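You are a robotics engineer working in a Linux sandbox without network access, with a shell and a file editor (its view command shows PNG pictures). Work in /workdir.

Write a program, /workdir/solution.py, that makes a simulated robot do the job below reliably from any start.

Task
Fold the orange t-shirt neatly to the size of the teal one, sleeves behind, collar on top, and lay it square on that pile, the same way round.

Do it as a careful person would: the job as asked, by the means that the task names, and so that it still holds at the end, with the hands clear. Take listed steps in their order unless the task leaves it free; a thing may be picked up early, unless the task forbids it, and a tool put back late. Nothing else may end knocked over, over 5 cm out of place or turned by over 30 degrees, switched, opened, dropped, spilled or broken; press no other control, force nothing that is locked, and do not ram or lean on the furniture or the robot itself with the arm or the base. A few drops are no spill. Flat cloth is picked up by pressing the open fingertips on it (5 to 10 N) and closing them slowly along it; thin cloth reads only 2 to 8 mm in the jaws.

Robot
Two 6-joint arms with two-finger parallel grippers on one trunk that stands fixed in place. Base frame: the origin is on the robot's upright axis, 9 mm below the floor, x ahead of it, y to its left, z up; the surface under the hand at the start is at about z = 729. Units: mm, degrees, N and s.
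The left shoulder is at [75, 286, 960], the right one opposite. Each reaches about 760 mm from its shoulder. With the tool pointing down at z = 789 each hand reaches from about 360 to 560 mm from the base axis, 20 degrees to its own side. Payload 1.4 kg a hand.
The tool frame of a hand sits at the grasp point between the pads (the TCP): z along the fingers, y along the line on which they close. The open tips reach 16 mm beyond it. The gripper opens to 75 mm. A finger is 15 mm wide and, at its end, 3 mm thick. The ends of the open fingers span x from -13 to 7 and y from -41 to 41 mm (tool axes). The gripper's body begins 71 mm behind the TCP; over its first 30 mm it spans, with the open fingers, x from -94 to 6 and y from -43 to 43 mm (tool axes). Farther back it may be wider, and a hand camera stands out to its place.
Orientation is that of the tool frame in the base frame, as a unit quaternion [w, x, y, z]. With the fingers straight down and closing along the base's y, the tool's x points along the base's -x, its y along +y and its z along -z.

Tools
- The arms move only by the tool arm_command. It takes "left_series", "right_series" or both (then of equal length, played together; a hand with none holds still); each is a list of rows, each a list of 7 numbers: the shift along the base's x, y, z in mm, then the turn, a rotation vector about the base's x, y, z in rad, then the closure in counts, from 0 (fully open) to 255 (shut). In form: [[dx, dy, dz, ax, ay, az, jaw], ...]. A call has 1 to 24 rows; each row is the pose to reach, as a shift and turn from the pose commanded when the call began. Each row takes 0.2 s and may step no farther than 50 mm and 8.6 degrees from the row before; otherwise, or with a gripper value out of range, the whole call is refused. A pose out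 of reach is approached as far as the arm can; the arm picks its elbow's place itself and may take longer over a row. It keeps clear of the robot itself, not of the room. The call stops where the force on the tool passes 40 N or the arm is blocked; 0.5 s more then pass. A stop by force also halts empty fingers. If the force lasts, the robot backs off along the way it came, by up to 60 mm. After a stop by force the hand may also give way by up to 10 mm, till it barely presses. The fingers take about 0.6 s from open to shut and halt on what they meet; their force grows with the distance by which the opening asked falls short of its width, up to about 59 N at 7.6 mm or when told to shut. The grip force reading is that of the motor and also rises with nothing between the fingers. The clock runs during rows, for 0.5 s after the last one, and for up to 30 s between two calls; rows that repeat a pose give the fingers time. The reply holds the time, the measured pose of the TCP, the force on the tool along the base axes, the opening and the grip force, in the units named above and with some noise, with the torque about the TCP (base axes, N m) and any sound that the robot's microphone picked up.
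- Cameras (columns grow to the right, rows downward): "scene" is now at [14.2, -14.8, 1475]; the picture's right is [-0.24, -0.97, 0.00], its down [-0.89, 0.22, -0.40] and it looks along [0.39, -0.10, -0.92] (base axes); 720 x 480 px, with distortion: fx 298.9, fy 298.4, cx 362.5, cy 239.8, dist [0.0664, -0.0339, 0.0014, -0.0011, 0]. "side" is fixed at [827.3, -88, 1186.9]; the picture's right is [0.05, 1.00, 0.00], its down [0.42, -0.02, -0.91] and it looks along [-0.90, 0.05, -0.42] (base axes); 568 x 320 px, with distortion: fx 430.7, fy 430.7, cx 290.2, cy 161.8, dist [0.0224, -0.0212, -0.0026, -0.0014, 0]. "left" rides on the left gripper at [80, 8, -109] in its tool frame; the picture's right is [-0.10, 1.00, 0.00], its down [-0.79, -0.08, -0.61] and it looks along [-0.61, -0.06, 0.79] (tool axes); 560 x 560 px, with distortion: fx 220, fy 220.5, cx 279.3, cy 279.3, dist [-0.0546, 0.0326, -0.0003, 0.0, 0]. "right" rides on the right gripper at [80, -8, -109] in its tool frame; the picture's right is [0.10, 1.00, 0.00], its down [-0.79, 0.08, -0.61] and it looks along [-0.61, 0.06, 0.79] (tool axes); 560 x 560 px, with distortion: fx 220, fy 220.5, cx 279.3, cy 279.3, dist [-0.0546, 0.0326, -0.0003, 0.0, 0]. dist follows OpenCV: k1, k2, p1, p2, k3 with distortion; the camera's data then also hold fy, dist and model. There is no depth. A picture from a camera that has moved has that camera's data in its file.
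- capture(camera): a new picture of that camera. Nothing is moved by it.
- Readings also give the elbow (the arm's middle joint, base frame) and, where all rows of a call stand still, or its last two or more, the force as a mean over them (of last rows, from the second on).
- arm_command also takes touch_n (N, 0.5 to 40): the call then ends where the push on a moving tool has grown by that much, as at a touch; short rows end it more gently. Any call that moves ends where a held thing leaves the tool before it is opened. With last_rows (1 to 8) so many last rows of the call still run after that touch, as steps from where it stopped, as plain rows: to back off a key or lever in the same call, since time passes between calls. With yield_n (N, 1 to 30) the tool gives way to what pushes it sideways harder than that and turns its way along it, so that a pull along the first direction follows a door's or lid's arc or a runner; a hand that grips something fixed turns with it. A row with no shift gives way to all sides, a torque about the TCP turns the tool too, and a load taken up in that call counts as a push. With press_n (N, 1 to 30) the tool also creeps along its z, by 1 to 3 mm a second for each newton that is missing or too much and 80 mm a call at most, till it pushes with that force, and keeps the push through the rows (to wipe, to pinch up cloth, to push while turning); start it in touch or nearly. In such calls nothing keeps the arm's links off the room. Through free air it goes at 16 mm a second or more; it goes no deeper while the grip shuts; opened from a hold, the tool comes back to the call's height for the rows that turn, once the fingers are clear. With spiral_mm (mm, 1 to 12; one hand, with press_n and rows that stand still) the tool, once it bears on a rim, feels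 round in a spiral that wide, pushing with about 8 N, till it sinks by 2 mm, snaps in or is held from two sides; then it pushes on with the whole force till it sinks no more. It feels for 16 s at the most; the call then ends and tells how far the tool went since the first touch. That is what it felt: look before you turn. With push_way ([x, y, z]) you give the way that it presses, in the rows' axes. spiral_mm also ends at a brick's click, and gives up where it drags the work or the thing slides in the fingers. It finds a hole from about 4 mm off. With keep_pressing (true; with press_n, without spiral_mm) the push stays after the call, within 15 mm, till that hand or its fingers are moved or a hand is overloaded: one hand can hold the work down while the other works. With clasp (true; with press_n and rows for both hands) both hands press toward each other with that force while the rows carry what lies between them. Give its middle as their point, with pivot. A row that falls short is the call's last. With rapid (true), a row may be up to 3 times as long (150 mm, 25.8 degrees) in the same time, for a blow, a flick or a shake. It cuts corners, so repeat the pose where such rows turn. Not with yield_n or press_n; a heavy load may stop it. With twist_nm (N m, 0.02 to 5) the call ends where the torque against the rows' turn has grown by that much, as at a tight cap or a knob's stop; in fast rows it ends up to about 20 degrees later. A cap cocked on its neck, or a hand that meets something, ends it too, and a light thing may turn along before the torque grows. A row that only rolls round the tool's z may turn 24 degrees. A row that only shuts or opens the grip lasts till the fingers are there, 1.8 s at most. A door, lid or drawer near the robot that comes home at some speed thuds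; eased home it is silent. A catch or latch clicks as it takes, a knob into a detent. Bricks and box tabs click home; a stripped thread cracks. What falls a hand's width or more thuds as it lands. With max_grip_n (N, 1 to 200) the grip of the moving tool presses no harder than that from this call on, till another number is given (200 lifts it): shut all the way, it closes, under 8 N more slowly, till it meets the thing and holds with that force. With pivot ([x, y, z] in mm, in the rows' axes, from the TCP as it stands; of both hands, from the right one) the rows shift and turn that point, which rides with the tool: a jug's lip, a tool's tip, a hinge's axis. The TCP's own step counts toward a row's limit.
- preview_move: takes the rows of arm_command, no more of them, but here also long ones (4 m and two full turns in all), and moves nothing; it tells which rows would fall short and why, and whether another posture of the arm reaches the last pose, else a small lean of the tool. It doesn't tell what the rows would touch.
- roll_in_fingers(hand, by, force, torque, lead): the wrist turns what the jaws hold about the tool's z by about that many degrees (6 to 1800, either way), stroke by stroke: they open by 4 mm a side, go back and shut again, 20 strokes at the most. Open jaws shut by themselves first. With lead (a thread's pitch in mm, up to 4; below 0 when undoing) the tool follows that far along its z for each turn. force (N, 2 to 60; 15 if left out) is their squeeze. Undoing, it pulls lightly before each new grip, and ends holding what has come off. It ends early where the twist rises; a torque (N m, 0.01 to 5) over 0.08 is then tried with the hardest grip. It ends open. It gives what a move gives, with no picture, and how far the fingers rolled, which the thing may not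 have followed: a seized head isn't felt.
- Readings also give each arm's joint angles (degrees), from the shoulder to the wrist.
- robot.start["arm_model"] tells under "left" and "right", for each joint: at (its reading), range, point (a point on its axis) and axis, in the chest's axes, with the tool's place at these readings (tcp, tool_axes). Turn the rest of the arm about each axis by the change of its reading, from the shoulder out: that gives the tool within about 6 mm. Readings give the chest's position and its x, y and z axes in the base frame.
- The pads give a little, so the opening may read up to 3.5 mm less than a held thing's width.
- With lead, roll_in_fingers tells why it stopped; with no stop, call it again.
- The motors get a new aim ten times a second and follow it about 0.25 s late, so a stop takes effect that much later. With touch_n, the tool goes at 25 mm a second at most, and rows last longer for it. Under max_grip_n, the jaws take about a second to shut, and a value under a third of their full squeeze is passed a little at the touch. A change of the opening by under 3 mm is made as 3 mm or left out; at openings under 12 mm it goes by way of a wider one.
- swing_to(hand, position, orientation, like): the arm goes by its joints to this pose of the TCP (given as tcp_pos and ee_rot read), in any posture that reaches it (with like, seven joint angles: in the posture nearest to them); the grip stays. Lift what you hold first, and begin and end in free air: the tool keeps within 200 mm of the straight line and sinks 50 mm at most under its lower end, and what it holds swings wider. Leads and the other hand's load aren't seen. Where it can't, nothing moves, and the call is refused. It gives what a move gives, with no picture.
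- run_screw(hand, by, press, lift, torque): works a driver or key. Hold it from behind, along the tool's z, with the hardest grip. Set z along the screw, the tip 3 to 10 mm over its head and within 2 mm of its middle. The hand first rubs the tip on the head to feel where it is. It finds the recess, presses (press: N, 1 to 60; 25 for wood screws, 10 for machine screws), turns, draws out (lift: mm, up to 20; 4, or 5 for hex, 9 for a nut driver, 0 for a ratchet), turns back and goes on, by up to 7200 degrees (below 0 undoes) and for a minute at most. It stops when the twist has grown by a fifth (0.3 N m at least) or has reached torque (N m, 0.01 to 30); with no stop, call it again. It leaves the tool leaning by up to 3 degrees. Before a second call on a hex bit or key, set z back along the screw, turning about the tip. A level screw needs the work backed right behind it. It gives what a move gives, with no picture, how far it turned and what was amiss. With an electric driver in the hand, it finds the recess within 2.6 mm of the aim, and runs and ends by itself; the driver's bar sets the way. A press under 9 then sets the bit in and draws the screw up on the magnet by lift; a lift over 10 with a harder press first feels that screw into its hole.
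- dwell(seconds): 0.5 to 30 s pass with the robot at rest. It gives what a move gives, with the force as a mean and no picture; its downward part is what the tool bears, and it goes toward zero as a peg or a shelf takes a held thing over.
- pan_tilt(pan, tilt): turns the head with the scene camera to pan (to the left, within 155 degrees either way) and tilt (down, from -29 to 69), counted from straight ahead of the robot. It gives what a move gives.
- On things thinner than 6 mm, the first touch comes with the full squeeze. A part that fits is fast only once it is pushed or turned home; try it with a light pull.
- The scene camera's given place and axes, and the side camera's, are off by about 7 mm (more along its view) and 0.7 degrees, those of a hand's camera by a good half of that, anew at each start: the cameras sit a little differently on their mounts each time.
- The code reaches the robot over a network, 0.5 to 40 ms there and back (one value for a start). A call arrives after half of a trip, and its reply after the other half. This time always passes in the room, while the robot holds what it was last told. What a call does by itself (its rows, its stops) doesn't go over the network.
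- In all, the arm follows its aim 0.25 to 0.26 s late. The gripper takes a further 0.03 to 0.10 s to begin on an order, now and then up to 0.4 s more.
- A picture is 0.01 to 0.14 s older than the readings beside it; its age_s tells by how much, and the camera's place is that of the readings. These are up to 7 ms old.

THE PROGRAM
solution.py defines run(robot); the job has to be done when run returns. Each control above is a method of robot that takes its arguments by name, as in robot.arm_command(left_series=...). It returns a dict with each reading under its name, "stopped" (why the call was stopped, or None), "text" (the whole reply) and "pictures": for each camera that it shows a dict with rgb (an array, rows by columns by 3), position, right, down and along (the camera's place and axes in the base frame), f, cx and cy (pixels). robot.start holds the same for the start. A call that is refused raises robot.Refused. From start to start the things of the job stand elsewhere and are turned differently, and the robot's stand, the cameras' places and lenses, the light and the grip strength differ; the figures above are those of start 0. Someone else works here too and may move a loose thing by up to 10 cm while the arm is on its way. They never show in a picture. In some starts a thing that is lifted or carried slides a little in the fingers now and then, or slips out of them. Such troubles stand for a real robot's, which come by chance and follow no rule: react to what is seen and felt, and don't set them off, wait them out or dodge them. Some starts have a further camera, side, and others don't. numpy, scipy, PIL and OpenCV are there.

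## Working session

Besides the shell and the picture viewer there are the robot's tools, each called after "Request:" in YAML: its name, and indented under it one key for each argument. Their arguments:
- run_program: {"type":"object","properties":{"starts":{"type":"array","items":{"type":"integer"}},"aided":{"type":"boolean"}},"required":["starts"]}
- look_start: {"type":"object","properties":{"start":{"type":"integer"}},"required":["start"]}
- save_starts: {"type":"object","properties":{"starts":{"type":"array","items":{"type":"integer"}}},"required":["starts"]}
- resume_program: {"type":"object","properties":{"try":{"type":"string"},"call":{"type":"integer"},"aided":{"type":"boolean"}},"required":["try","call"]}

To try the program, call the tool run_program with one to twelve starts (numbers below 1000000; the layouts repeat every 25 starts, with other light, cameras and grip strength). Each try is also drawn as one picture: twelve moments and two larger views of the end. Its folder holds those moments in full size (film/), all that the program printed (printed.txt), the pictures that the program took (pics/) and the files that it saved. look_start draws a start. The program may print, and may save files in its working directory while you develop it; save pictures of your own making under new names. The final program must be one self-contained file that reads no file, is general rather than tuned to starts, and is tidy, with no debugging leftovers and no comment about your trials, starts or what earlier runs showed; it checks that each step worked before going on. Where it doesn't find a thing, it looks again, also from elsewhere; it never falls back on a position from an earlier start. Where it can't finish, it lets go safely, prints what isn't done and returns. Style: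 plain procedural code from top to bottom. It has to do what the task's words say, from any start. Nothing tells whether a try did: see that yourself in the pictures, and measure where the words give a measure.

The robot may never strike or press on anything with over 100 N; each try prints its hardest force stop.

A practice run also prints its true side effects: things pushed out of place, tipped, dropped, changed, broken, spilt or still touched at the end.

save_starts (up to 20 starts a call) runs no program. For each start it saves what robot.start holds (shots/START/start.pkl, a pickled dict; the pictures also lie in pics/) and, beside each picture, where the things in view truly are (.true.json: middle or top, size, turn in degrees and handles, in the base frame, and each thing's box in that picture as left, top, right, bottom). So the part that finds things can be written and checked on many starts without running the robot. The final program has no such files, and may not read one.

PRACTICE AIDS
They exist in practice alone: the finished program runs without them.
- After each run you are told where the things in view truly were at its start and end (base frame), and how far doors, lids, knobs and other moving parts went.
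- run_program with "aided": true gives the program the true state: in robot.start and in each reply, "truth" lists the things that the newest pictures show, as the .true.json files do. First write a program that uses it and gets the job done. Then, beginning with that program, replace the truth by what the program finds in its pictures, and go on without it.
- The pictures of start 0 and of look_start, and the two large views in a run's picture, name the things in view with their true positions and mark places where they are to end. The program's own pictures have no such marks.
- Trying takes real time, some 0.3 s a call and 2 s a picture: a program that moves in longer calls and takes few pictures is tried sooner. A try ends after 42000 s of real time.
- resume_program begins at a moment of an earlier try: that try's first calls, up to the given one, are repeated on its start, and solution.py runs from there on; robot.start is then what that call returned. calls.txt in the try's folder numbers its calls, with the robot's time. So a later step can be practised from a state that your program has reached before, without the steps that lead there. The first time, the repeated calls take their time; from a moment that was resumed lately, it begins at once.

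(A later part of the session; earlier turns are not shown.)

```bash
cd /workdir/dev && cat b_vision.py
```

```text
# ---------------------------------------------------------------- seeing
# Pictures are redrawn as plan views: GRID holds the place on the table of each of their cells.

CELL = 2.0
CORNER = np.array([-200.0, -1000.0])
GRID = CORNER + CELL * np.stack(np.meshgrid(np.arange(750), np.arange(1000)), -1)


def project(picture, points):
    """The pixels at which a camera sees these points."""
    d = np.asarray(points, float) - picture["position"]
    depth = np.maximum(d @ picture["along"], 1e-3)
    x, y = d @ picture["right"] / depth, d @ picture["down"] / depth
    k1, k2, p1, p2, k3 = picture.get("dist", np.zeros(5))
    r2 = x * x + y * y
    radial = 1 + k1 * r2 + k2 * r2 ** 2 + k3 * r2 ** 3
    u = x * radial + 2 * p1 * x * y + p2 * (r2 + 2 * x * x)
    v = y * radial + p1 * (r2 + 2 * y * y) + 2 * p2 * x * y
    pixels = np.stack([picture["f"] * u + picture["cx"], picture.get("fy", picture["f"]) * v + picture["cy"]], -1)
    pixels[r2 > 2.6] = -1000
    return pixels


def resample(picture, places, height):
    """The colours that the picture shows at a grid of places on a level plane."""
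    pixels = project(picture, np.dstack([places, np.full(places.shape[:2], height)])).astype(np.float32)
    return cv2.remap(picture["rgb"], pixels[..., 0], pixels[..., 1], cv2.INTER_LINEAR).astype(np.float32)


def corrected(picture, fix):
    """The picture with its camera shifted and turned by fix, given in the camera's own axes."""
    axes = np.stack([picture["right"], picture["down"], picture["along"]], -1)
    right, down, along = (axes @ Rotation.from_rotvec(fix[3:6], degrees=True).as_matrix()).T
    return dict(picture, position=picture["position"] + axes @ fix[:3], right=right, down=down, along=along)


def look(job):
    return corrected(job["robot"].capture(camera="scene")["pictures"]["scene"], job["camera_fix"])


def find_fingertip(picture, pos, rot, side):
    """Where one open fingertip should be, the pixel at which it shows, and how clearly it does."""
    tip = pos + rot @ [5, side * 39, 15]
    end, root = project(picture, [tip, pos + rot @ [-12, side * 43, -25]])
    along = unit(end - root)
    back = -np.arange(1.0, 7.0)
    flank = 2 - back / 4
    probes = (np.outer(np.r_[back, back, back, 1.5, 2.5], along)
              + np.outer(np.r_[0 * back, flank, -flank, 0, 0], [-along[1], along[0]]))
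    shifts = np.arange(-15, 15.1, 0.5)
    tries = end + np.stack(np.meshgrid(shifts, shifts), -1).reshape(-1, 2)
    light = np.log(picture["rgb"].max(-1).astype(np.float32) + 25)
    seen = ndimage.map_coordinates(light, (tries[:, None] + probes).T[::-1], order=1, mode="nearest")
    finger, one_side, other_side, beyond = np.split(seen, [6, 12, 18])
    score = (np.minimum(one_side, other_side) - finger).mean(0) + beyond.min(0) - finger[:2].mean(0)
    return tip, tries[score.argmax()], score.max()


def is_orange(rgb):
    red, green, blue = np.moveaxis(rgb, -1, 0)
    return (red - blue > 0.2 * (red + blue + 20)) & (red > 1.08 * green)


def is_teal(rgb):
    red, green, blue = np.moveaxis(rgb, -1, 0)
    return (green - red > 0.12 * (green + red + 20)) & (abs(green - blue) < 0.55 * (green - red)) & (green > 90)


def behind_shelf(picture, places, height):
    """Which places the shelf hides from the scene camera, with a margin."""
    eye = picture["position"]
    share = (eye[2] - SHELF_MIDDLE[2] - SHELF_HALF[2]) / (eye[2] - height)
    return (abs(eye[:2] + share * (places - eye[:2]) - SHELF_MIDDLE[:2]) < SHELF_HALF[:2] + 22).all(-1)


def largest_outline(mask, least_area):
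    contours = cv2.findContours(mask.astype(np.uint8), cv2.RETR_EXTERNAL, cv2.CHAIN_APPROX_NONE)[0]
    contours = [c for c in contours if cv2.contourArea(c) * CELL ** 2 > least_area]
    return CORNER + CELL * max(contours, key=cv2.contourArea)[:, 0] if contours else None


def distance_to(points, polygon):
    """How far each point is from the polygon's edge."""
    edges = np.roll(polygon, -1, 0) - polygon
    offsets = points[:, None] - polygon
    share = np.clip((offsets * edges).sum(-1) / ((edges ** 2).sum(-1) + 1e-9), 0, 1)
    return np.linalg.norm(offsets - share[..., None] * edges, axis=-1).min(1)


def outside_box(places, pose, size):
    """How far places lie outside a rectangle about a pose; negative inside it."""
    beyond = abs(local(places, pose)) - np.asarray(size) / 2
    return np.linalg.norm(over(beyond), axis=-1) - over(-beyond.max(-1))


def mirrored(half):
    half = np.array(half, float)
    return np.vstack([half, half[::-1] * [-1, 1]])


TABLE_SIZE = (1275.0, 700.0)
PILE_HEIGHT = 42.0
PILE_SIZE = np.array([184.0, 222.0])
FOLDED_SHAPE = mirrored([(45, -111), (81, -106), (87, -40), (88, 76), (82, 86), (61, 93), (49, 103), (39, 96), (15, 92)])


def find_pile(job, picture):
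    """The pile's pose (its middle and the heading of its collar), or None."""
    height = job["table_z"] + PILE_HEIGHT - 8
    outline = largest_outline(is_teal(resample(picture, GRID, height)), 4000)
    if outline is None:
        return None
    edge = outline[~behind_shelf(picture, outline, height)][::2]
    fits = [least_squares(lambda pose: distance_to(local(edge, pose), FOLDED_SHAPE), np.r_[middle, angle],
                          loss="cauchy", f_scale=3, max_nfev=30)
            for angle in range(0, 360, 30) for middle in (edge.mean(0), edge.mean(0) - 60 * way(angle))]
    best = min(fits, key=lambda fit: fit.cost)
    return np.r_[best.x[:2], wrap(best.x[2])] if np.percentile(best.fun, 75) < 8 else None


def find_table(job, picture):
    """The pose of the table-sized rectangle that best covers the plain surface round the pile."""
    steps = 8.0 * np.arange(-170, 171)
    offsets = np.stack(np.meshgrid(steps, steps), -1)
    places = job["pile"][:2] + offsets
    view = resample(dict(picture, rgb=cv2.GaussianBlur(picture["rgb"], (0, 0), 1.5)), places, job["table_z"])
    seen = view.any(-1) & ~behind_shelf(picture, places, job["table_z"])
    light = np.log(view + 20)
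    tint = light - light.mean(-1, keepdims=True)
    near_pile = seen & ~is_orange(view) & (abs(outside_box(places, job["pile"], PILE_SIZE) - 90) < 40)
    off_tint = np.linalg.norm(tint - np.median(tint[near_pile], 0), axis=-1)
    grain = ndimage.uniform_filter(np.hypot(*np.gradient(light.mean(-1))), 3)
    plain = np.exp(-(off_tint / 0.05) ** 2 - (grain / 0.03) ** 2)
    plain = np.where(seen, plain, 0.4).astype(np.float32)
    best_score, best_pose = -1.0, None
    for angle in np.arange(-90, 90, 1.0):
        cells = ((placed(offsets, [0, 0, angle]) - steps[0]) / 8).astype(np.float32)
        score = cv2.blur(cv2.remap(plain, cells[..., 0], cells[..., 1], cv2.INTER_LINEAR),
                         [round(size / 8) for size in TABLE_SIZE], borderType=cv2.BORDER_CONSTANT)
        if score.max() > best_score:
            middle = placed(offsets.reshape(-1, 2)[score.argmax()], np.r_[job["pile"][:2], angle])
            best_score, best_pose = score.max(), np.r_[middle, angle]
    return best_pose


def find_shirt(job, picture, height=6.0):
    """The outline of the orange shirt, taken to lie this high over the table, or None."""
    on_table = outside_box(GRID, job["table"], TABLE_SIZE) < 15
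    mask = is_orange(resample(picture, GRID, job["table_z"] + height)) & on_table
    return largest_outline(ndimage.binary_opening(mask, np.ones((2, 2))), 3000)


# The flat shirt: u to the left of its middle line, v up from the hem.
SHIRT_LENGTH, SHIRT_WIDTH = 428.0, 302.0
NECK_MARKS = mirrored([(6, -12), (18, -11), (29, -9), (39, -4), (47, 0), (54, -7), (62, -15), (76, -19), (92, -23),
                       (108, -27)])


def find_neck(outline, expected):
    """The pose between the two points of the collar, near the expected one, and their distance; or None."""
    polygon = cv2.approxPolyDP(outline.astype(np.float32), 1.2, True)[:, 0]
    level = edge_along(outline, expected, 0, True)
    middle = sides_at(outline, expected, level - np.array([80, 110, 140])).mean()

    def misses(guess):
        widening, left_slope, right_slope = guess[3:]
        u, v = NECK_MARKS.T
        marks = np.c_[u + widening * np.clip(u / 47, -1, 1), v + (left_slope * over(u, 60) + right_slope * over(-u, 60)) / 50]
        return np.r_[distance_to(placed(marks, guess), polygon), guess[3:] / 3, (guess[2] - expected[2]) / 4,
                     np.full(4, (local(guess[:2], expected)[0] - middle) / 12)]

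    fits = [least_squares(misses, np.r_[placed([u, edge_along(outline, expected, u, True) + 10], expected), expected[2], 0, 0, 0],
                          loss="soft_l1", f_scale=3, max_nfev=30) for u in middle + np.arange(-45, 46, 15)]
    best = min(fits, key=lambda fit: fit.cost)
    return (best.x[:3], 94 + 2 * best.x[3], best.cost)


def collar_mark(picture, neck, height):
    """How clearly the deep seam of the front collar shows below the pose between the collar's points."""
    across, down = np.meshgrid(np.arange(-100.0, 101, 2), np.arange(0.0, 141, 2))
    light = np.log(resample(picture, placed(np.dstack([across, -down]), neck), height).sum(-1) + 10)
    dark = cv2.GaussianBlur(light, (0, 0), 2.5) - cv2.GaussianBlur(light, (0, 0), 1)
    dark = np.tanh(dark / (3 * np.median(abs(dark[15:, 20:-20])) + 1e-4))
    marks = []
    for width, depth in itertools.product((19, 21, 23, 25), (18, 24, 30)):
        seam = np.zeros((19, 51), np.float32)
        cv2.ellipse(seam, (25, 18 - depth), (width, depth), 0, 0, 180, 1.0)
        marks.append(cv2.matchTemplate(dark, seam / seam.sum(), cv2.TM_CCORR)[10:26, 19:32].max())
    return max(marks)


def find_corners(outline):
    """The outline's outward corners and, for each, the direction that leads into the cloth."""
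    ahead, behind = (unit(np.roll(outline, shift, 0) - outline) for shift in (14, -14))
    sharpness = ndimage.gaussian_filter1d((ahead * behind).sum(-1), 1.5, mode="wrap")
    inward = unit(ahead + behind)
    peaks = (sharpness > -0.72) & (sharpness == ndimage.maximum_filter1d(sharpness, 17, mode="wrap"))
    return [(outline[k], inward[k]) for k in np.flatnonzero(peaks)
            if depth_in(outline, outline[k] + 8 * inward[k]) > 0]


def depth_in(outline, place):
    return cv2.pointPolygonTest(outline.astype(np.float32), place.tolist(), True)


HEM_MARKS = mirrored([(20, 0), (60, 0), (100, 0), (149, 55), (149, 90), (149, 125), (149, 160)])


def find_hem(outline):
    """The pose of the hem's middle and its left and right corner, if the shirt's lower part lies open; or None."""
    polygon = cv2.approxPolyDP(outline.astype(np.float32), 1.5, True)[:, 0]

    def misses(guess):
        shear, narrowing = guess[3:]
        marks = HEM_MARKS @ [[1 - narrowing, shear], [0, 1]] - [0, 170]
        u, v = (local(outline[::8], guess) + [0, 170]).T
        jutting = np.minimum(over(np.maximum(abs(u) - 155, shear * u - v - 8)), over(170, v))
        return np.r_[distance_to(placed(marks, guess), polygon), 25 * shear, 120 * narrowing, jutting / 3]

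    fits = [least_squares(misses, np.r_[placed([0, shift], np.r_[outline.mean(0), angle]), angle, 0, 0],
                          loss="soft_l1", f_scale=7, max_nfev=30, x_scale=[1, 1, 0.4, 0.01, 0.01])
            for angle in range(0, 360, 30) for shift in (-40, 10)]
    best = min(fits, key=lambda fit: fit.cost)
    pose = np.r_[placed([0, -170], best.x), wrap(best.x[2])]
    corners = [outline[np.argmax(local(outline, pose) @ [side, -1])] for side in (1, -1)]
    return (pose, np.array(corners)) if best.cost < 220 else None


def edge_along(outline, pose, u, far):
    """Where the line at u of this frame meets the outline at its near or far end (as v)."""
    points = local(outline, pose)
    crossing = points[abs(points[:, 0] - u) < abs(points[:, 0] - u).min() + 3, 1]
    return crossing.max() if far else crossing.min()


def sides_at(outline, pose, levels):
    """The right and left edge (as u) of the outline at each level v of this frame."""
    u, v = local(outline, pose).T
    bands = [u[abs(v - level) < abs(v - level).min() + 4] for level in levels]
    return np.array([(band.min(), band.max()) for band in bands])
```

```bash
cd /workdir/dev && cat c_hands.py
```

```text
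# ---------------------------------------------------------------- handling cloth
# A route is a list of points (u, v, height over the table) for a fingertip, in the frame of a pose.

def every(*values):
    """All combinations of the values, one to a row."""
    return np.stack(np.meshgrid(*values), -1).reshape(-1, len(values)).astype(float)


WRIST_ANGLES = every(np.arange(-49, 106, 7), np.arange(-36, 37, 12), np.arange(-110, 111, 10))
WRIST_TURNS = tool_rot(0, WRIST_ANGLES[:, 0], WRIST_ANGLES[:, 1]) @ turned(UP, WRIST_ANGLES[:, 2])
GRIP_YAWS, GRIP_LEANS = every(np.arange(-180, 180, 5), np.arange(-35, 46, 5)).T
GRIP_ROTS = tool_rot(GRIP_YAWS, GRIP_LEANS)
LAY_POSES = every(np.arange(220, 761, 20), np.arange(-420, 421, 20), np.arange(-180, 180, 5))


def above(job, place, height):
    return at(place, job["table_z"] + height)


def strain(job, hand, tip, rots):
    """A penalty for orientations that bring a joint near its end or the hand near shelf, table or pile."""
    pos = tip - rots @ TIP
    balls, radii = ball_places(pos, rots), HAND_BALLS[:, 3]
    shelf = np.linalg.norm(over(abs(balls - SHELF_MIDDLE), SHELF_HALF), axis=-1) - radii
    ground = job["table_z"] + PILE_HEIGHT * (outside_box(balls[..., :2], job["pile"], PILE_SIZE) < radii)
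    height = (balls[..., 2] - radii - ground)[..., 2:]
    return 40 * over(4, joint_room(hand, pos, rots)) + 20 * over(24, shelf.min(-1)) + 20 * over(4, height.min(-1))


def orientations(job, hand, tip, wished, other, care=10):
    """The orientations, best first, in which a hand can be at a place beside the other's stance; and their costs."""
    options = np.concatenate([turned(UP, heading(tip - BASE[hand])) @ WRIST_TURNS, wished[None]])
    cost = strain(job, hand, tip, options) + angle_between(options, wished)[:, 0]
    room = room_between(arm_balls(hand, tip - options @ TIP, options), arm_balls(OTHER[hand], *other[:2]))
    cost += care * over(-room)
    best = np.argsort(cost)[:350]
    return options[best], cost[best]


def reachable_path(job, hand, wishes, other_path, care):
    """Stances that follow the wished fingertip places exactly and their orientations as well as the arm can."""
    rots, cost, layers = job["aim"][hand][1][None], np.zeros(1), []
    for (tip, wished, _), other in zip(wishes, other_path):
        options, own = orientations(job, hand, tip, wished, other, care)
        step = angle_between(options, rots)
        total = cost + 0.08 * step ** 2 + 5 * over(step, 20) + 1000 * over(step, 45)
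        rots, cost = options, total.min(1) + own
        layers.append((rots, total.argmin(1)))
    choice, path = cost.argmin(), []
    for (tip, _, gap), (rots, before) in zip(wishes[::-1], layers[::-1]):
        path.insert(0, stance_at(tip, rots[choice], gap))
        choice = before[choice]
    return path


def carry(job, waypoints, steps):
    """Takes the fingertips through waypoints (place, wished orientation), each leg at its step per row."""
    wishes = {hand: [(tip_of(job["aim"][hand]), *job["aim"][hand][1:])] for hand in waypoints}
    for leg, step in enumerate(steps):
        goals = {hand: (*points[leg], job["aim"][hand][2]) for hand, points in waypoints.items()}
        count = max(rows_needed(wishes[hand][-1], goals[hand], step, 12) for hand in goals)
        for hand in goals:
            wishes[hand] += line(wishes[hand][-1], goals[hand], count)
    paths = {hand: [stance_at(*wish) for wish in path[1:]] for hand, path in wishes.items()}
    for hand, care in list(zip(2 * list(wishes), (1, 10, 10)))[2 - len(wishes):]:
        other_path = paths.get(OTHER[hand], itertools.repeat(job["aim"][OTHER[hand]]))
        paths[hand] = reachable_path(job, hand, wishes[hand][1:], other_path, care)
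    return play(job, paths)


def holds(job, hand):
    return job["aim"][hand][2] == 0 and job["reply"][hand + "_grip_width"] > 0.6


def follow(job, pose, routes, rots, steps):
    """Carries the cloth along routes. False if a hand lost it or was stopped."""
    waypoints = {hand: [(above(job, place, max(point[2], ground_at(job, place) + 12)), rots[hand])
                        for place, point in zip(placed(route, pose), route)] for hand, route in routes.items()}
    return carry(job, waypoints, steps) and all(holds(job, hand) for hand in routes)


def give_of(hand, place):
    """How far the soft arm gives at this place under a push of about 7 N."""
    return 19 * (np.linalg.norm(place - BASE[hand][:2]) / 450) ** 2


def choose_grips(job, spots, weight):
    """For each hand's (place, heading to close along): the cost and the grips (place, orientation)."""
    options = {hand: (np.zeros(1), None, arm_balls(hand, *job["aim"][hand][:2])[None]) for hand in HANDS}
    for hand, (place, axis) in spots.items():
        tip = above(job, place, ground_at(job, place))
        cost = (strain(job, hand, tip, GRIP_ROTS) + strain(job, hand, tip + 50 * UP, GRIP_ROTS)
                + 40 * over(1, joint_room(hand, tip - give_of(hand, place) * UP - GRIP_ROTS @ TIP, GRIP_ROTS))
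                + weight * abs(wrap(2 * (GRIP_YAWS + 90 - axis))) / 2 + 0.02 * GRIP_LEANS ** 2
                + 0.1 * abs(wrap(GRIP_YAWS + SIDE[hand] * 50)))
        best = np.argsort(cost)[:250]
        options[hand] = cost[best], GRIP_ROTS[best], arm_balls(hand, tip - GRIP_ROTS[best] @ TIP, GRIP_ROTS[best])
    left, right = options.values()
    total = left[0][:, None] + right[0] + 10 * over(5, room_between(left[2][:, None], right[2]))
    picks = dict(zip(HANDS, np.unravel_index(total.argmin(), total.shape)))
    return total.min(), {hand: (spots[hand][0], options[hand][1][picks[hand]]) for hand in spots}


def grips_for(job, spots, weight):
    """Gives one or two spots to the hands that suit them best, in the spots' order. None if out of reach."""
    cost, grips = min((choose_grips(job, dict(zip(hands, spots)), weight)
                       for hands in itertools.permutations(HANDS, len(spots))), key=lambda choice: choice[0])
    return grips if cost < 260 else None


def crossing_cost(left, right, room=210):
    """A penalty for places of the two hands at which one comes near or across the other's arm."""
    cost = 0
    for hand, own, other in (("left", left, right), ("right", right, left)):
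        arm = unit(own - BASE[hand][:2])
        apart = other - own
        aside = SIDE[hand] * (arm[..., 1] * apart[..., 0] - arm[..., 0] * apart[..., 1])
        cost = cost + 3 * over(room, aside + 0.5 * over((arm * apart).sum(-1)))
    return cost


def reach_cost(hand, places, height=None):
    """A penalty for places where a hand can hardly hold cloth at this height, or (no height) pinch it."""
    far = 590 if height is None else np.interp(height, [0, 100, 240, 430, 560], [670, 720, 745, 725, 660])
    distance = np.linalg.norm(places - BASE[hand][:2], axis=-1)
    near = 275 if height is None else 245
    return (0.3 * over(distance, far - 60) + 2 * over(distance, far) + 6 * over(distance, far + 30)
            + 3 * over(near, places[..., 0]) + 2 * over(near, distance))


def pinch_cost(one, other):
    """A penalty for two places that the hands can hardly pinch together."""
    return np.minimum(*(reach_cost("left", left) + reach_cost("right", right) + crossing_cost(left, right)
                        for left, right in ((one, other), (other, one))))


def free_room(job, places):
    """How far places are from the table's edge and from the pile."""
    return np.minimum(-outside_box(places, job["table"], TABLE_SIZE), outside_box(places, job["pile"], PILE_SIZE))


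def ground_cost(job, footprint):
    """For each of LAY_POSES, a penalty for points (u, v) of the cloth that come near the pile or the table's edge."""
    cost = 0
    for point in footprint:
        places = placed(point, LAY_POSES)
        cost = cost + (over(40, outside_box(places, job["pile"], PILE_SIZE)) ** 2
                       + 0.3 * over(30 + outside_box(places, job["table"], TABLE_SIZE)) ** 2)
    return np.sqrt(cost)


def route_cost(job, routes):
    """For each of LAY_POSES, a penalty for routes that the hands can hardly follow."""
    cost = 0
    for points in zip(*routes.values()):
        places = {hand: placed(point, LAY_POSES) for hand, point in zip(routes, points)}
        cost = cost + sum(reach_cost(hand, places[hand], point[2]) for hand, point in zip(routes, points))
        if len(places) == 2:
            cost += crossing_cost(places["left"], places["right"], 180)
    return cost


def ground_at(job, place):
    return PILE_HEIGHT if outside_box(place, job["pile"], PILE_SIZE) < 10 else 0.0


def pinch(job, grips, gap, outline):
    """Presses the open fingertips on the cloth and shuts them. True if every hand holds it."""
    hover = {hand: stance_at(above(job, place, 135), rot, gap) for hand, (place, rot) in grips.items()}
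    for hand, (place, rot) in grips.items():
        tip, other = tip_of(hover[hand]), hover.get(OTHER[hand], job["aim"][OTHER[hand]])
        hover[hand] = stance_at(tip, orientations(job, hand, tip, rot, other)[0][0], gap)
    if not travel(job, hover) or has_moved(job, outline):
        park(job)
        return False
    waypoints = {}
    for hand, (place, rot) in grips.items():
        waypoints[hand] = [(above(job, place, ground_at(job, place) + height), rot) for height in (50, 24)]
    pressed = {}
    for hand, (place, rot) in grips.items():
        give = give_of(hand, place)
        pressed[hand] = [stance_at(above(job, place, ground_at(job, place) + height), rot, gap)
                         for height in (16, 9, 3, 3 - give / 2, 3 - give)]
    if carry(job, waypoints, [45, 26]) and play(job, pressed) and set_gap(job, grips, 0):
        if all(holds(job, hand) for hand in grips):
            return True
    let_go(job, grips)
    return False


def has_moved(job, outline):
    """Whether the shirt now shows where it did not lie before."""
    now = find_shirt(job, look(job))
    return now is not None and np.mean([depth_in(outline, place) < -8 for place in now[::5]]) > 0.08


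def let_go(job, hands, gap=32):
    """Opens the hands, draws them up out of the cloth and parks both arms."""
    set_gap(job, hands, gap)
    waypoints = {}
    for hand in hands:
        tip, rot = tip_of(job["aim"][hand]), job["aim"][hand][1]
        clear = tip + 60 * unit(UP - rot[:, 2])
        waypoints[hand] = [(clear, rot), (np.maximum(clear, [290, -np.inf, job["table_z"] + 170]), rot)]
    carry(job, waypoints, [25, 60])
    park(job)
```

```bash
cd /workdir/dev && cat d_steps.py
```

```text
# ---------------------------------------------------------------- getting to know the place

def search(job, find):
    """Looks for something, turning the head if it doesn't show straight ahead. Gives it and the picture."""
    for pan, tilt in [(0, 60), (-35, 60), (35, 60), (0, 45), (-70, 55), (70, 55)]:
        if job["head"] != (pan, tilt):
            job["reply"] = job["robot"].pan_tilt(pan=pan, tilt=tilt)
            job["head"] = (pan, tilt)
        picture = look(job)
        found = find(job, picture)
        if found is not None:
            break
    return found, picture


def feel_table(job, outline):
    """Finds the table's height by lowering a hand on a bare spot until it is held up."""
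    spots = every(np.arange(320, 561, 20), np.arange(-500, 501, 20))
    room = np.minimum(free_room(job, spots), [-depth_in(outline, spot) for spot in spots])
    costs = np.array([abs(np.linalg.norm(spots - BASE[hand][:2], axis=-1) - 440) + 5 * over(100, room) for hand in HANDS])
    which, k = np.unravel_index(costs.argmin(), costs.shape)
    hand, spot = HANDS[which], spots[k]
    rot = tool_rot(heading(spot - BASE[hand][:2]), 15)
    travel(job, {hand: stance_at(above(job, spot, 140), rot, 30)})
    play(job, {hand: [stance_at(above(job, spot, height), rot, 30) for height in (100, 65, 45, 36, 28, 20, 12)]})
    for start in range(4, -60, -16):
        play(job, {hand: [stance_at(above(job, spot, height), rot, 30) for height in (start, start - 8)]})
        reached = tip_of(measured(job, hand))[2]
        if job["reply"]["stopped"] or reached > tip_of(job["aim"][hand])[2] + 12:
            job["table_z"] = reached - 5
            break
    let_go(job, [hand])


def calibrate_camera(job, outline):
    """Finds how the scene camera sits on its mount by showing it the fingertips over the table."""
    sightings = []
    for x, y, yaw in [(400, 580, 35), (340, 350, 10), (570, 290, 0), (490, 110, 0), (310, 130, 0)]:
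        places = {hand: np.array([x, SIDE[hand] * y]) for hand in HANDS}
        rots = {hand: tool_rot(SIDE[hand] * yaw, np.interp(x, [400, 570], [0, 15])) for hand in HANDS}
        high = {hand: stance_at(above(job, places[hand], 145), rots[hand], 75) for hand in HANDS}
        travel(job, high)
        picture = look(job)
        sightings += [find_fingertip(picture, *measured(job, hand), -SIDE[hand]) for hand in HANDS]
        low = {hand: stance_at(above(job, places[hand], 70), rots[hand], 75)
               for hand in HANDS if depth_in(outline, places[hand]) < -70}
        if low:
            play(job, {hand: line(high[hand], low[hand], 3) for hand in low})
            picture = look(job)
            sightings += [find_fingertip(picture, *measured(job, hand), -SIDE[hand]) for hand in low]
            travel(job, high)
    park(job)
    tips, pixels, scores = map(np.array, zip(*sightings))
    weights = np.clip(scores - 0.5, 0, 1)[:, None]

    def misses(fix):
        return np.r_[(weights * (project(corrected(picture, fix), tips) - pixels)).ravel(),
                     fix / [6, 6, 10, 0.6, 0.6, 0.6]]

    job["camera_fix"] = least_squares(misses, np.zeros(6), loss="soft_l1").x


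def survey(job):
    """Finds the pile, the table and its height. Gives what is missing, or None."""
    for calibrated in (False, True):
        job["pile"], picture = search(job, find_pile)
        if job["pile"] is None:
            return "the pile of folded shirts was not found"
        job["table"] = find_table(job, picture)
        if not calibrated:
            outline, _ = search(job, find_shirt)
            if outline is None:
                return "the orange t-shirt was not found"
            feel_table(job, outline)
            calibrate_camera(job, outline)
    return None


# ---------------------------------------------------------------- spreading the shirt out

def turned_grips(grips, direction):
    """The grips' orientations once the line from the second grip to the first has this heading."""
    (first, _), (second, _) = grips.values()
    return {hand: turned(UP, direction - heading(first - second)) @ rot for hand, (_, rot) in grips.items()}


def lift_taut(job, grips, height):
    """Lifts two grips over the table and draws them apart until the cloth is taut. Gives their span, or None."""
    left, right = (grips[hand][0] for hand in HANDS)
    span = np.linalg.norm(left - right) - 15
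    poses = every(np.arange(400, 561, 20), np.arange(-120, 121, 20), np.arange(-20, 21, 5))
    edge = sum(over(60 + outside_box(placed([u, 0], poses), job["table"], TABLE_SIZE)) for u in (-220, 0, 220))
    pose = poses[np.argmin(edge + np.linalg.norm((poses - [460, 0, 0]) * [1, 1, 4], axis=-1) ** 2 / 150)]
    raised = {hand: [(above(job, place, rise), rot) for rise in (60, 160)] for hand, (place, rot) in grips.items()}
    rots = turned_grips({hand: grips[hand] for hand in HANDS}, pose[2] + 90)
    for hand in HANDS:
        raised[hand].append((above(job, placed([SIDE[hand] * span / 2, 0], pose), height), rots[hand]))
    holding = carry(job, raised, [35, 55, 70])
    while holding and span < 600:
        reached = np.linalg.norm(tip_of(measured(job, "left")) - tip_of(measured(job, "right")))
        if span - reached > 22:
            return reached - 0.35 * (span - reached)
        span += 40
        holding = follow(job, pose, {hand: [(SIDE[hand] * span / 2, 0, height)] for hand in HANDS}, rots, [40])
    return None


def trail_out(job, hand):
    """Lifts the shirt by one hand and lays it down drawn out, so that each hand can reach an end."""
    route = [(0, 330, 560), (0, 400, 500), (0, 40, 70), (0, 0, 15)]
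    cost = route_cost(job, {hand: route}) + 2 * ground_cost(job, every([-50, 50], [0, 150, 300, 450]))
    pose = LAY_POSES[np.argmin(cost + pinch_cost(LAY_POSES[:, :2], placed([0, 430], LAY_POSES)))]
    tip, rot = tip_of(job["aim"][hand]), tool_rot(heading(pose[:2] - BASE[hand][:2]), 15)
    rise = (*local(tip[:2], pose), max(200, tip[2] - job["table_z"]))
    follow(job, pose, {hand: [rise] + route}, {hand: rot}, [50, 70, 30, 55, 25])
    let_go(job, [hand])


def set_down(job):
    """After a slip or a stop: lays down what is still held and parks the arms."""
    holding = [hand for hand in HANDS if holds(job, hand)][:1]
    idle = [hand for hand in HANDS if hand not in holding]
    if not holding:
        let_go(job, [hand for hand in HANDS if job["aim"][hand][2] == 0] or HANDS)
        return
    let_go(job, idle)
    trail_out(job, holding[0])


def drag_routes(hands, span, drop, run):
    """Routes on which cloth that hangs down by drop is laid flat behind the hands; the first is on the left."""
    profile = [(run, drop + 45), (run - 10, drop), (60, 55), (30, 18), (0, 12)]
    return {hand: [(side * span / 2, v, height) for v, height in profile] for hand, side in zip(hands, (1, -1))}


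def hanging_length(job):
    """How far the shirt hangs down from the hands, as the scene camera sees it."""
    picture = look(job)
    left, right = (tip_of(measured(job, hand)) for hand in HANDS)
    drops = np.arange(0.0, 500, 5)
    sheet = np.linspace(left, right, 60) - drops[:, None, None] * UP
    pixels = project(picture, sheet).astype(np.float32)
    cloth = is_orange(cv2.remap(picture["rgb"], pixels[..., 0], pixels[..., 1], cv2.INTER_LINEAR).astype(float))
    return np.clip(drops[cloth.sum(1) > 2].max(initial=0) + 20, 320, 460)


def spread_by_corners(job, outline):
    """Shakes the shirt out by two far-apart corners, other than the two it was last laid down by."""
    spots = [(corner + job["bite"] * inward, heading(inward)) for corner, inward in find_corners(outline)]
    spots = [spot for spot in spots if outside_box(spot[0], job["table"], TABLE_SIZE) < -15]

    def worth(pair):
        repeated = all(any(np.linalg.norm(spot[0] - place) < 70 for place in job["laid_by"]) for spot in pair)
        return np.linalg.norm(pair[0][0] - pair[1][0]) - 300 * repeated

    pairs = sorted(itertools.combinations(spots, 2), key=worth, reverse=True)
    pairs = [pair for pair in pairs if worth(pair) > max(150, 0.75 * worth(pairs[0]))]
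    grips = next(filter(None, (grips_for(job, pair, 0.3) for pair in pairs)), None)
    if grips is None:
        return draw_nearer(job, outline)
    if not pinch(job, grips, 34, outline):
        return False
    span = lift_taut(job, grips, 480)
    if span is None:
        set_down(job)
        return False
    drop = hanging_length(job)
    choices = []
    for hands, run in itertools.product(itertools.permutations(grips), (drop - 60, drop + 10)):
        routes = drag_routes(hands, span, drop, run)
        ends = [placed([u, min(run + 30, drop)], LAY_POSES) for u in (150, -150)]
        cost = (route_cost(job, routes) + 3 * ground_cost(job, every([-160, 0, 160], [0, run / 2, run]))
                + pinch_cost(*ends) + 2 * (drop - run))
        choices.append((cost.min(), LAY_POSES[cost.argmin()], routes))
    return lay_down(job, grips, *min(choices, key=lambda choice: choice[0])[1:], [60, 20, 50, 30, 20])


def lay_down(job, grips, pose, routes, steps):
    """Follows two routes, the first of which is on the pose's left, and lets go."""
    rots = turned_grips({hand: grips[hand] for hand in routes}, pose[2] + 90)
    if not follow(job, pose, routes, rots, steps):
        set_down(job)
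        return False
    job["laid_by"] = [placed(route[-1], pose) for route in routes.values()]
    let_go(job, HANDS)
    return True


def draw_nearer(job, outline):
    """Takes the outermost bit of the shirt that one hand can reach and trails it out between the arms."""
    middle = outline.mean(0)
    for edge in sorted(outline[::8], key=lambda place: -np.linalg.norm(place - middle)):
        inward = unit(middle - edge)
        place = edge + job["bite"] * inward
        grips = free_room(job, place) > 15 and grips_for(job, [(place, heading(inward))], 0.3)
        if grips:
            if not pinch(job, grips, 34, outline):
                return False
            job["laid_by"] = []
            trail_out(job, *grips)
            return True
    return False


# ---------------------------------------------------------------- folding

FOLD_AT_HEM, FOLD_AT_SHOULDER = 84.0, 105.0  # the first fold's distance from the middle line
SWING = [(245, 190), (205, 135)]


def strip_routes(hands, side, span, swing=SWING):
    """Routes of the hands at shoulder and hem that lay the far side down and the middle back over it."""
    profiles = np.array([[(out + turn - 350, 410), (out + turn - 350, 355), (out - 20, turn + 15), (out, turn),
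                          (min(out - 30, 190), top), (40, 35), (0, 12)]
                         for (out, turn), top in zip(swing, (150, 110))], float)
    halves = np.sqrt(span ** 2 - ((profiles[0] - profiles[1]) ** 2).sum(-1)) / 2
    routes = [(hand, np.c_[end * side * halves, profile]) for hand, end, profile in zip(hands, (1, -1), profiles)]
    return dict(routes[::side])


def plan_strip(job, hands, side, span):
    """The cost and pose of the best place to fold the sides, from which a hand can go on to the pile."""
    cost = (route_cost(job, strip_routes(hands, side, span))
            + 6 * ground_cost(job, every([-215, -105, 0, 105, 215], [0, 95, 190])))
    middles, collars = placed([0, 90], LAY_POSES), LAY_POSES[:, 2] + side * 90
    cost += np.min([transfer_cost(job, hand, turn, middles, collars) for hand in HANDS for turn in (90, -90)], 0)
    return cost.min(), LAY_POSES[cost.argmin()]


def collar_routes(hands, side, span):
    """Routes of the hands at the hem's left and right that lay the shirt's top down, its neck at the origin."""
    profile = [(0, 483), (-8, 438), (-215, 235), (-255, 225)]
    middle = side * (FOLD_AT_HEM - span / 2)
    return {hand: [(middle + end * span / 2, v, height) for v, height in profile] for hand, end in zip(hands, (1, -1))}


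def plan_collar(job, hands, side):
    """The cost and pose of the best place for the neck, if the hand on this side is to keep its hold."""
    keeper, other = hands[::side]
    places = {keeper: placed([side * 130, -270], LAY_POSES), other: placed([side * FOLD_AT_SHOULDER, -30], LAY_POSES)}
    cost = (route_cost(job, collar_routes(hands, side, 220)) + 4 * ground_cost(job, every([-150, 0, 150], [0, -120]))
            + 2 * reach_cost(other, places[other]) + crossing_cost(places["left"], places["right"]))
    return cost.min(), LAY_POSES[cost.argmin()]


def take_by_fold_line(job, outline, hem, corners):
    """Gets hold of both ends of the line on which one side folds. Gives the grips and the side, or None."""
    across = unit(corners[0] - corners[1])
    choices = []
    for hands, side in itertools.product(itertools.permutations(HANDS), (1, -1)):
        insets = [SHIRT_WIDTH / 2 - FOLD_AT_HEM, job["bite"] + 8][::side]
        us = local(corners - np.outer(np.multiply(insets, [1, -1]), across), hem)[:, 0]
        spots = {hand: (placed([u, edge_along(outline, hem, u, False) + job["bite"]], hem), hem[2] + 90)
                 for hand, u in zip(hands, us)}
        cost, grips = choose_grips(job, spots, 2.0)
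        if cost < 260:
            lay, pose = plan_collar(job, hands, side)
            choices.append((cost + lay + plan_strip(job, hands[::-side], side, 390)[0], grips, side, pose))
    if not choices:
        draw_nearer(job, outline)
        return None
    _, grips, side, pose = min(choices, key=lambda choice: choice[0])
    keeper, other = tuple(grips)[::side]
    if not pinch(job, grips, 32, outline):
        return None
    span = lift_taut(job, grips, 500)
    rots = turned_grips(grips, pose[2] + 90)
    if span is None or not follow(job, pose, collar_routes(grips, side, span), rots, [50, 15, 45, 25]):
        set_down(job)
        return None
    let_go(job, [other])
    rest = (side * 130, -270, 130)
    follow(job, pose, {keeper: [rest]}, rots, [40])
    for bite in (12, 18, 24):
        picture = look(job)
        outline = find_shirt(job, picture)
        neck = np.r_[job["robot"].truth["orange t-shirt"]["neck"][:2], pose[2]]
        print("STEP neck", pose, side, local(neck[:2], pose))
        u = side * FOLD_AT_SHOULDER
        cost, grip = choose_grips(job, {other: (placed([u, min(-5, edge_along(outline, neck, u, True)) - bite], neck), neck[2] + 90)}, 2.0)
        if cost < 260 and pinch(job, grip, 32, outline):
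            return {**grip, keeper: (placed(rest, pose), rots[keeper])}, side
    set_down(job)
    return None


def transfer_cost(job, hand, turn, middles, collars):
    """A penalty for taking a strip from these places to the pile with the hand turned so from its collar."""
    cost = 2 * over(np.linalg.norm(middles - BASE[hand][:2], axis=-1), 450) + reach_cost(hand, middles)
    near, far = placed([[0, -100], [0, 110]], job["pile"])
    for place, collar in ((middles, collars), (near, job["pile"][2]), (far, job["pile"][2])):
        cost = cost + 8 * over(abs(wrap(collar + turn - heading(place - BASE[hand][:2]))), 100)
    return cost + reach_cost(hand, near, 60) + reach_cost(hand, far, 290)


def measure_strip(outline, collar):
    """The pose of the strip's collar end, and its widths over the part that will be on top."""
    pose = np.r_[outline.mean(0), collar]
    levels = np.arange(-215.0, -39, 25)
    for _ in range(2):
        pose[:2] = placed([0, local(outline, pose)[:, 1].max()], pose)
        slope, offset = np.polyfit(levels, sides_at(outline, pose, levels).mean(1), 1)
        pose = np.r_[placed([offset, 0], pose), pose[2] + np.degrees(np.arctan(slope))]
    return pose, np.ptp(sides_at(outline, pose, levels), axis=1)


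HALF_GAP = 60


def fold_onto_pile(job, outline, strip):
    """Lifts the strip by its middle, which folds it in half, and lays it on the pile with the hem beneath."""
    middle = placed([0, -PILE_SIZE[1]], strip)
    hand, turn = min(itertools.product(HANDS, (90, -90)), key=lambda pair: transfer_cost(job, *pair, middle, strip[2]))
    cost = (strain(job, hand, above(job, middle, 0), GRIP_ROTS) + strain(job, hand, above(job, middle, 50), GRIP_ROTS)
            + 2 * abs(wrap(GRIP_YAWS - strip[2] - turn)) + abs(GRIP_LEANS))
    rot = GRIP_ROTS[cost.argmin()]
    if not pinch(job, {hand: (middle, rot)}, HALF_GAP, outline):
        return False
    square = turned(UP, job["pile"][2] - strip[2]) @ rot
    waypoints = [(above(job, middle, height), rot) for height in (120, 320)]
    for v, height in [(125, 275), (125, 245), (95, 200), (-70, 45), (-100, 22)]:
        place = np.maximum(placed([0, v], job["pile"]), [165 + (height - 22) * 0.8 * (height < 100), -np.inf])
        waypoints.append((above(job, place, PILE_HEIGHT + height), square))
    if not carry(job, {hand: waypoints}, [30, 35, 35, 6, 25, 30, 20]) or not holds(job, hand):
        set_down(job)
        return False
    let_go(job, [hand], 45)
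    return True
```

```bash
cd /workdir/dev && cat x_head.py x_res.py x_h4.py x_t.py dbg.py last.sh
```

```text
def begin(robot):
    job = {"robot": robot, "reply": robot.start, "adrift": set(), "camera_fix": np.zeros(6), "head": None,
           "table_z": 729.0, "laid_by": [], "bite": 12.0}
    job["aim"] = {hand: (*measured(job, hand), 75) for hand in HANDS}
    park(job)
    print(survey(job), job["table_z"], job["pile"], job["table"], job["camera_fix"])
    job['rng']=np.random.default_rng(int(job['table_z']*1000))
    return job

def snap(job,*cams):
    for c in cams:
        try: job['robot'].capture(camera=c)
        except job['robot'].Refused: pass

def get_hold(job):
    for _ in range(5):
        outline, picture = search(job, find_shirt); print('STEP')
        hem=find_hem(outline)
        if not hem:
            done=spread_by_corners(job, outline)
        else:
            done=take_by_fold_line(job,outline,*hem)
            if done: return done
        job["bite"] = 12.0 if done else min(job["bite"] + 5, 27)

_hm=has_moved
def has_moved(job,outline):
    snap(job,*[h for h in HANDS if job['aim'][h][0][2]<job['table_z']+200 and job['aim'][h][2]>0]); print('HOVER')
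    r=_hm(job,outline)
    if r: print('MOVED?')
    return False

def resume(robot):
    job = {"robot": robot, "reply": robot.start, "adrift": set(HANDS), "head": (0,60), "laid_by": [], "bite": 12.0}
    job.update({k:np.array(v) if isinstance(v,list) else v for k,v in SAVED.items()})
    job["aim"] = {hand: (*measured(job, hand), 0 if robot.start[hand+'_grip_width']<15 else 32) for hand in HANDS}
    print('None', job["table_z"], job["pile"], job["table"], job["camera_fix"])
    return job

def closeup(job,pose,name,hand='right',height=PILE_HEIGHT+15):
    best=None
    for lean in range(-40,30,5):
      for up in (260,230,200):
        yaw=heading(pose[:2]-BASE[hand][:2]); rot=tool_rot(yaw,lean)
        pos=above(job,pose[:2],height)-rot@(np.array([80,SIDE[hand]*8,-109.])+up*np.array([-.61,0,.79])+[30,0,23])
        c=strain(job,hand,pos+rot@TIP,rot[None])[0]+lean+(260-up)/6+5*over(job['table_z']+height+70,pos[2])
        if best is None or c<best[0]: best=(c,pos,rot)
    travel(job,{hand:(best[1],best[2],75)}); snap(job,hand); print('CLOSE',name,pose,height); park(job)

def seq(job,*n,cams=('scene',)):
    for c in cams: snap(job,c); print('SEQ',*n)

def grip_rot(job,hand,place,yaw,lean=0):
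    h=ground_at(job,place)
    cost = (strain(job, hand, above(job, place, h-15), GRIP_ROTS) + strain(job, hand, above(job, place, h+50), GRIP_ROTS)
            + 2 * abs(wrap(GRIP_YAWS - yaw)) + abs(GRIP_LEANS-lean))
    return GRIP_ROTS[cost.argmin()]

def result(job,name):
    outline = local(find_shirt(job, look(job), PILE_HEIGHT + 18), job["pile"])
    print("STEP end", job['pile'], outline.min(0), outline.max(0)); closeup(job,job['pile'],name)

def arc(a,b,rise,n=6,z0=14,z1=14):
    return [(*(a+(b-a)*(1-np.cos(t))/2), z0+(z1-z0)*t/np.pi+rise*np.sin(t)**1.6) for t in np.linspace(0,np.pi,n+1)[1:]]

def run(robot):
    job=resume(robot); Y={h:heading(job['aim'][h][1][:,1])-90 for h in HANDS}; print(Y); R={h:tool_rot(np.sign(wrap(Y[h]))*90) for h in HANDS}
    carry(job,{h:[(tip_of(job['aim'][h])+[-40,0,400],job['aim'][h][1])] for h in HANDS},[60])
    pose=np.array([310.,-10,0]); mid=np.array([420.,10,0])
    follow(job,pose,{h:[(SIDE[h]*186,420,405)] for h in HANDS},R,[50]); seq(job,'hang')
    follow(job,pose,{h:[(SIDE[h]*186,v,z) for v,z in [(70,50),(35,18),(0,12)]] for h in HANDS},R,[65,30,20])
    let_go(job,HANDS)
    o=find_shirt(job,look(job)); print('PLAN S1',mid); q=local(o,pose)
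    corner=q[np.argmax(q@[-1,1])]; tip=q[np.argmax(q@[0.45,1])]; near=np.median([edge_along(o,pose,u,False) for u in (0,50,100)])
    print(corner,tip,near)
    corner=corner+[10,-14]; tip=tip+[-8,-14]
    cost,grips=choose_grips(job,{'left':(placed(tip,pose),0),'right':(placed(corner,pose),0)},0.3); print(cost)
    if not pinch(job,grips,32,o): return
    R={h:grips[h][1] for h in HANDS}
    fold={'left':near+188+12,'right':near+165+7}
    routes={h:arc(p,np.array([p[0],2*fold[h]-p[1]]),0.85*(p[1]-fold[h])) for h,p in zip(HANDS,(tip,corner))}
    follow(job,pose,routes,R,[25]*6)
    let_go(job,HANDS)
    o=find_shirt(job,look(job),12); strip,w=measure_strip(o,90); print('PLAN S2',mid,strip,w)
    U={'left':-68,'right':68}; Q={h:np.array([U[h],edge_along(o,strip,U[h],True)-14]) for h in HANDS}
    cost,grips=choose_grips(job,{h:(placed(Q[h],strip),strip[2]) for h in HANDS},1.0); print(cost)
    if not pinch(job,grips,32,o): return
    seq(job,'pinched',cams=('side',)); R={h:grips[h][1] for h in HANDS}
    routes={h:arc(Q[h],np.array([U[h]*1.04,-2*230-Q[h][1]]),170,8,14,24) for h in HANDS}
    follow(job,strip,routes,R,[30]*8); seq(job,'over',cams=('scene','side',))
    let_go(job, HANDS)
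    pose=np.r_[placed([0,-340],strip),strip[2]+180]; look(job); print('PLAN end',pose); closeup(job,pose,'H4',height=20)

def run(robot):
    job=resume(robot); park(job)
    o=find_shirt(job,look(job),12); strip,w=measure_strip(o,90)
    U={'left':-64,'right':64}; Q={h:np.array([U[h],edge_along(o,strip,U[h]*1.15,True)-16]) for h in HANDS}; print(Q)
    cost,grips=choose_grips(job,{h:(placed(Q[h],strip),strip[2]+90) for h in HANDS},1.0); print(cost)
    if not pinch(job,grips,34,o): return
    seq(job,'pinched',cams=('side',)); R={h:grips[h][1] for h in HANDS}
    for leg in ([(-50,60),(-85,140),(-150,190)],[(-230,180),(-320,110),(-385,45),(-400,26)]):
        follow(job,strip,{h:[(U[h]*1.0,v,z) for v,z in leg] for h in HANDS},R,[30]*len(leg)); seq(job,leg[-1],cams=('side',))
    let_go(job, HANDS)
    pose=np.r_[placed([0,-325],strip),strip[2]+180]; look(job); print('PLAN end',pose); closeup(job,pose,'H4',height=20)
    h='right'; R={h:tool_rot(pose[2]+180,20)}
    travel(job,{h:stance_at(above(job,placed([0,0],pose),120),R[h],75)})
    follow(job,pose,{h:[(0,0,45),(0,10,18),(0,130,14),(0,140,70)]},R,[40,15,20,30]); park(job)
    look(job); print('PLAN end',pose); closeup(job,pose,'H4',height=20)

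import time as _time
class _Spy:
    def __init__(s,r): s.r=r; s.start=r.start; s.Refused=r.Refused; s.truth={t['name']:t for t in r.start.get('truth') or []}; s.n=0
    def __getattr__(s,name):
        def call(**k):
            t=_time.time(); s.n+=1; r=getattr(s.r,name)(**k)
            for x in r.get('truth') or []: s.truth[x['name']]=x
            if name=='capture':
                o=s.truth.get('orange t-shirt'); print('#%d capture'%s.n,k['camera'],(o['own_corners'],o['neck'],o['lies_open'],o['top_z']) if o else '')
            elif 'left_tcp_pos' in r:
                hs=[h for h in HANDS if h+'_series' in k or k.get('hand')==h]
                extra=[l[:230] for l in r['text'].split('\n') if not l.startswith(('left_','right_','chest','head','clock','left joints','right joints','stops so far'))]
                print('#%d t%.1f %s n%d'%(s.n,r['clock'],name[:5],len(k.get(hs[0]+'_series',[])) if hs else 0),*['| %s %s F%s w%.1f'%(h[0],np.round(r[h+'_tcp_pos']).astype(int),np.round(r[h+'_wrist_force']).astype(int),r[h+'_grip_width']) for h in hs],*(['!!']+extra if extra else []))
            return r
        return call
def _wrap(name,show):
    f=globals()[name]
    def g(*a,**k):
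        if show is None: print('>>',name)
        r=f(*a,**k)
        if show: print('<<',name,show(a,r))
        return r
    globals()[name]=g
for _n in ['spread_by_corners','take_by_fold_line','draw_nearer','set_down','fold_sides','fold_onto_pile']:
    if _n in globals(): _wrap(_n,None)
_wrap('pinch',lambda a,r:' '.join(['%s %s yaw%.0f lean%.0f'%(h[0],p.round(),heading(R[:,1])-90,np.degrees(np.arcsin(-R[2,0]))) for h,(p,R) in a[1].items()]+[str(r)]))
_wrap('lift_taut',lambda a,r:r and round(r)); _wrap('hanging_length',lambda a,r:r); _wrap('has_moved',lambda a,r:r)
_wrap('lay_down',lambda a,r:'%s %s run %.0f %s'%(a[2],list(a[3])[0],list(a[3].values())[0][0][1],r))
_run=run
def run(robot):
    import sys, traceback
    np.set_printoptions(precision=2,suppress=True,linewidth=200)
    out=sys.stdout; sys.stdout=open('log.txt','w',buffering=1)
    try: _run(_Spy(robot))
    except Exception:
        traceback.print_exc(file=sys.stdout); print(traceback.format_exc()[-200:],file=out)
    finally: sys.stdout.close(); sys.stdout=out
#!/bin/bash
cd /workdir/dev; r=$(ls ../runs | tail -1 | cut -c1-3); date; echo $r; grep -h -E -B1 "<< pinch|STEP end|Error" ../runs/$r*/log.txt | grep -v '^--'| cut -c1-200;  grep -h '!!' ../runs/$r*/log.txt | cut -c1-260; python3 seq.py $r "${1:-SEQ,PLAN,CLOSE,STEP end}" ${2:-5}
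```

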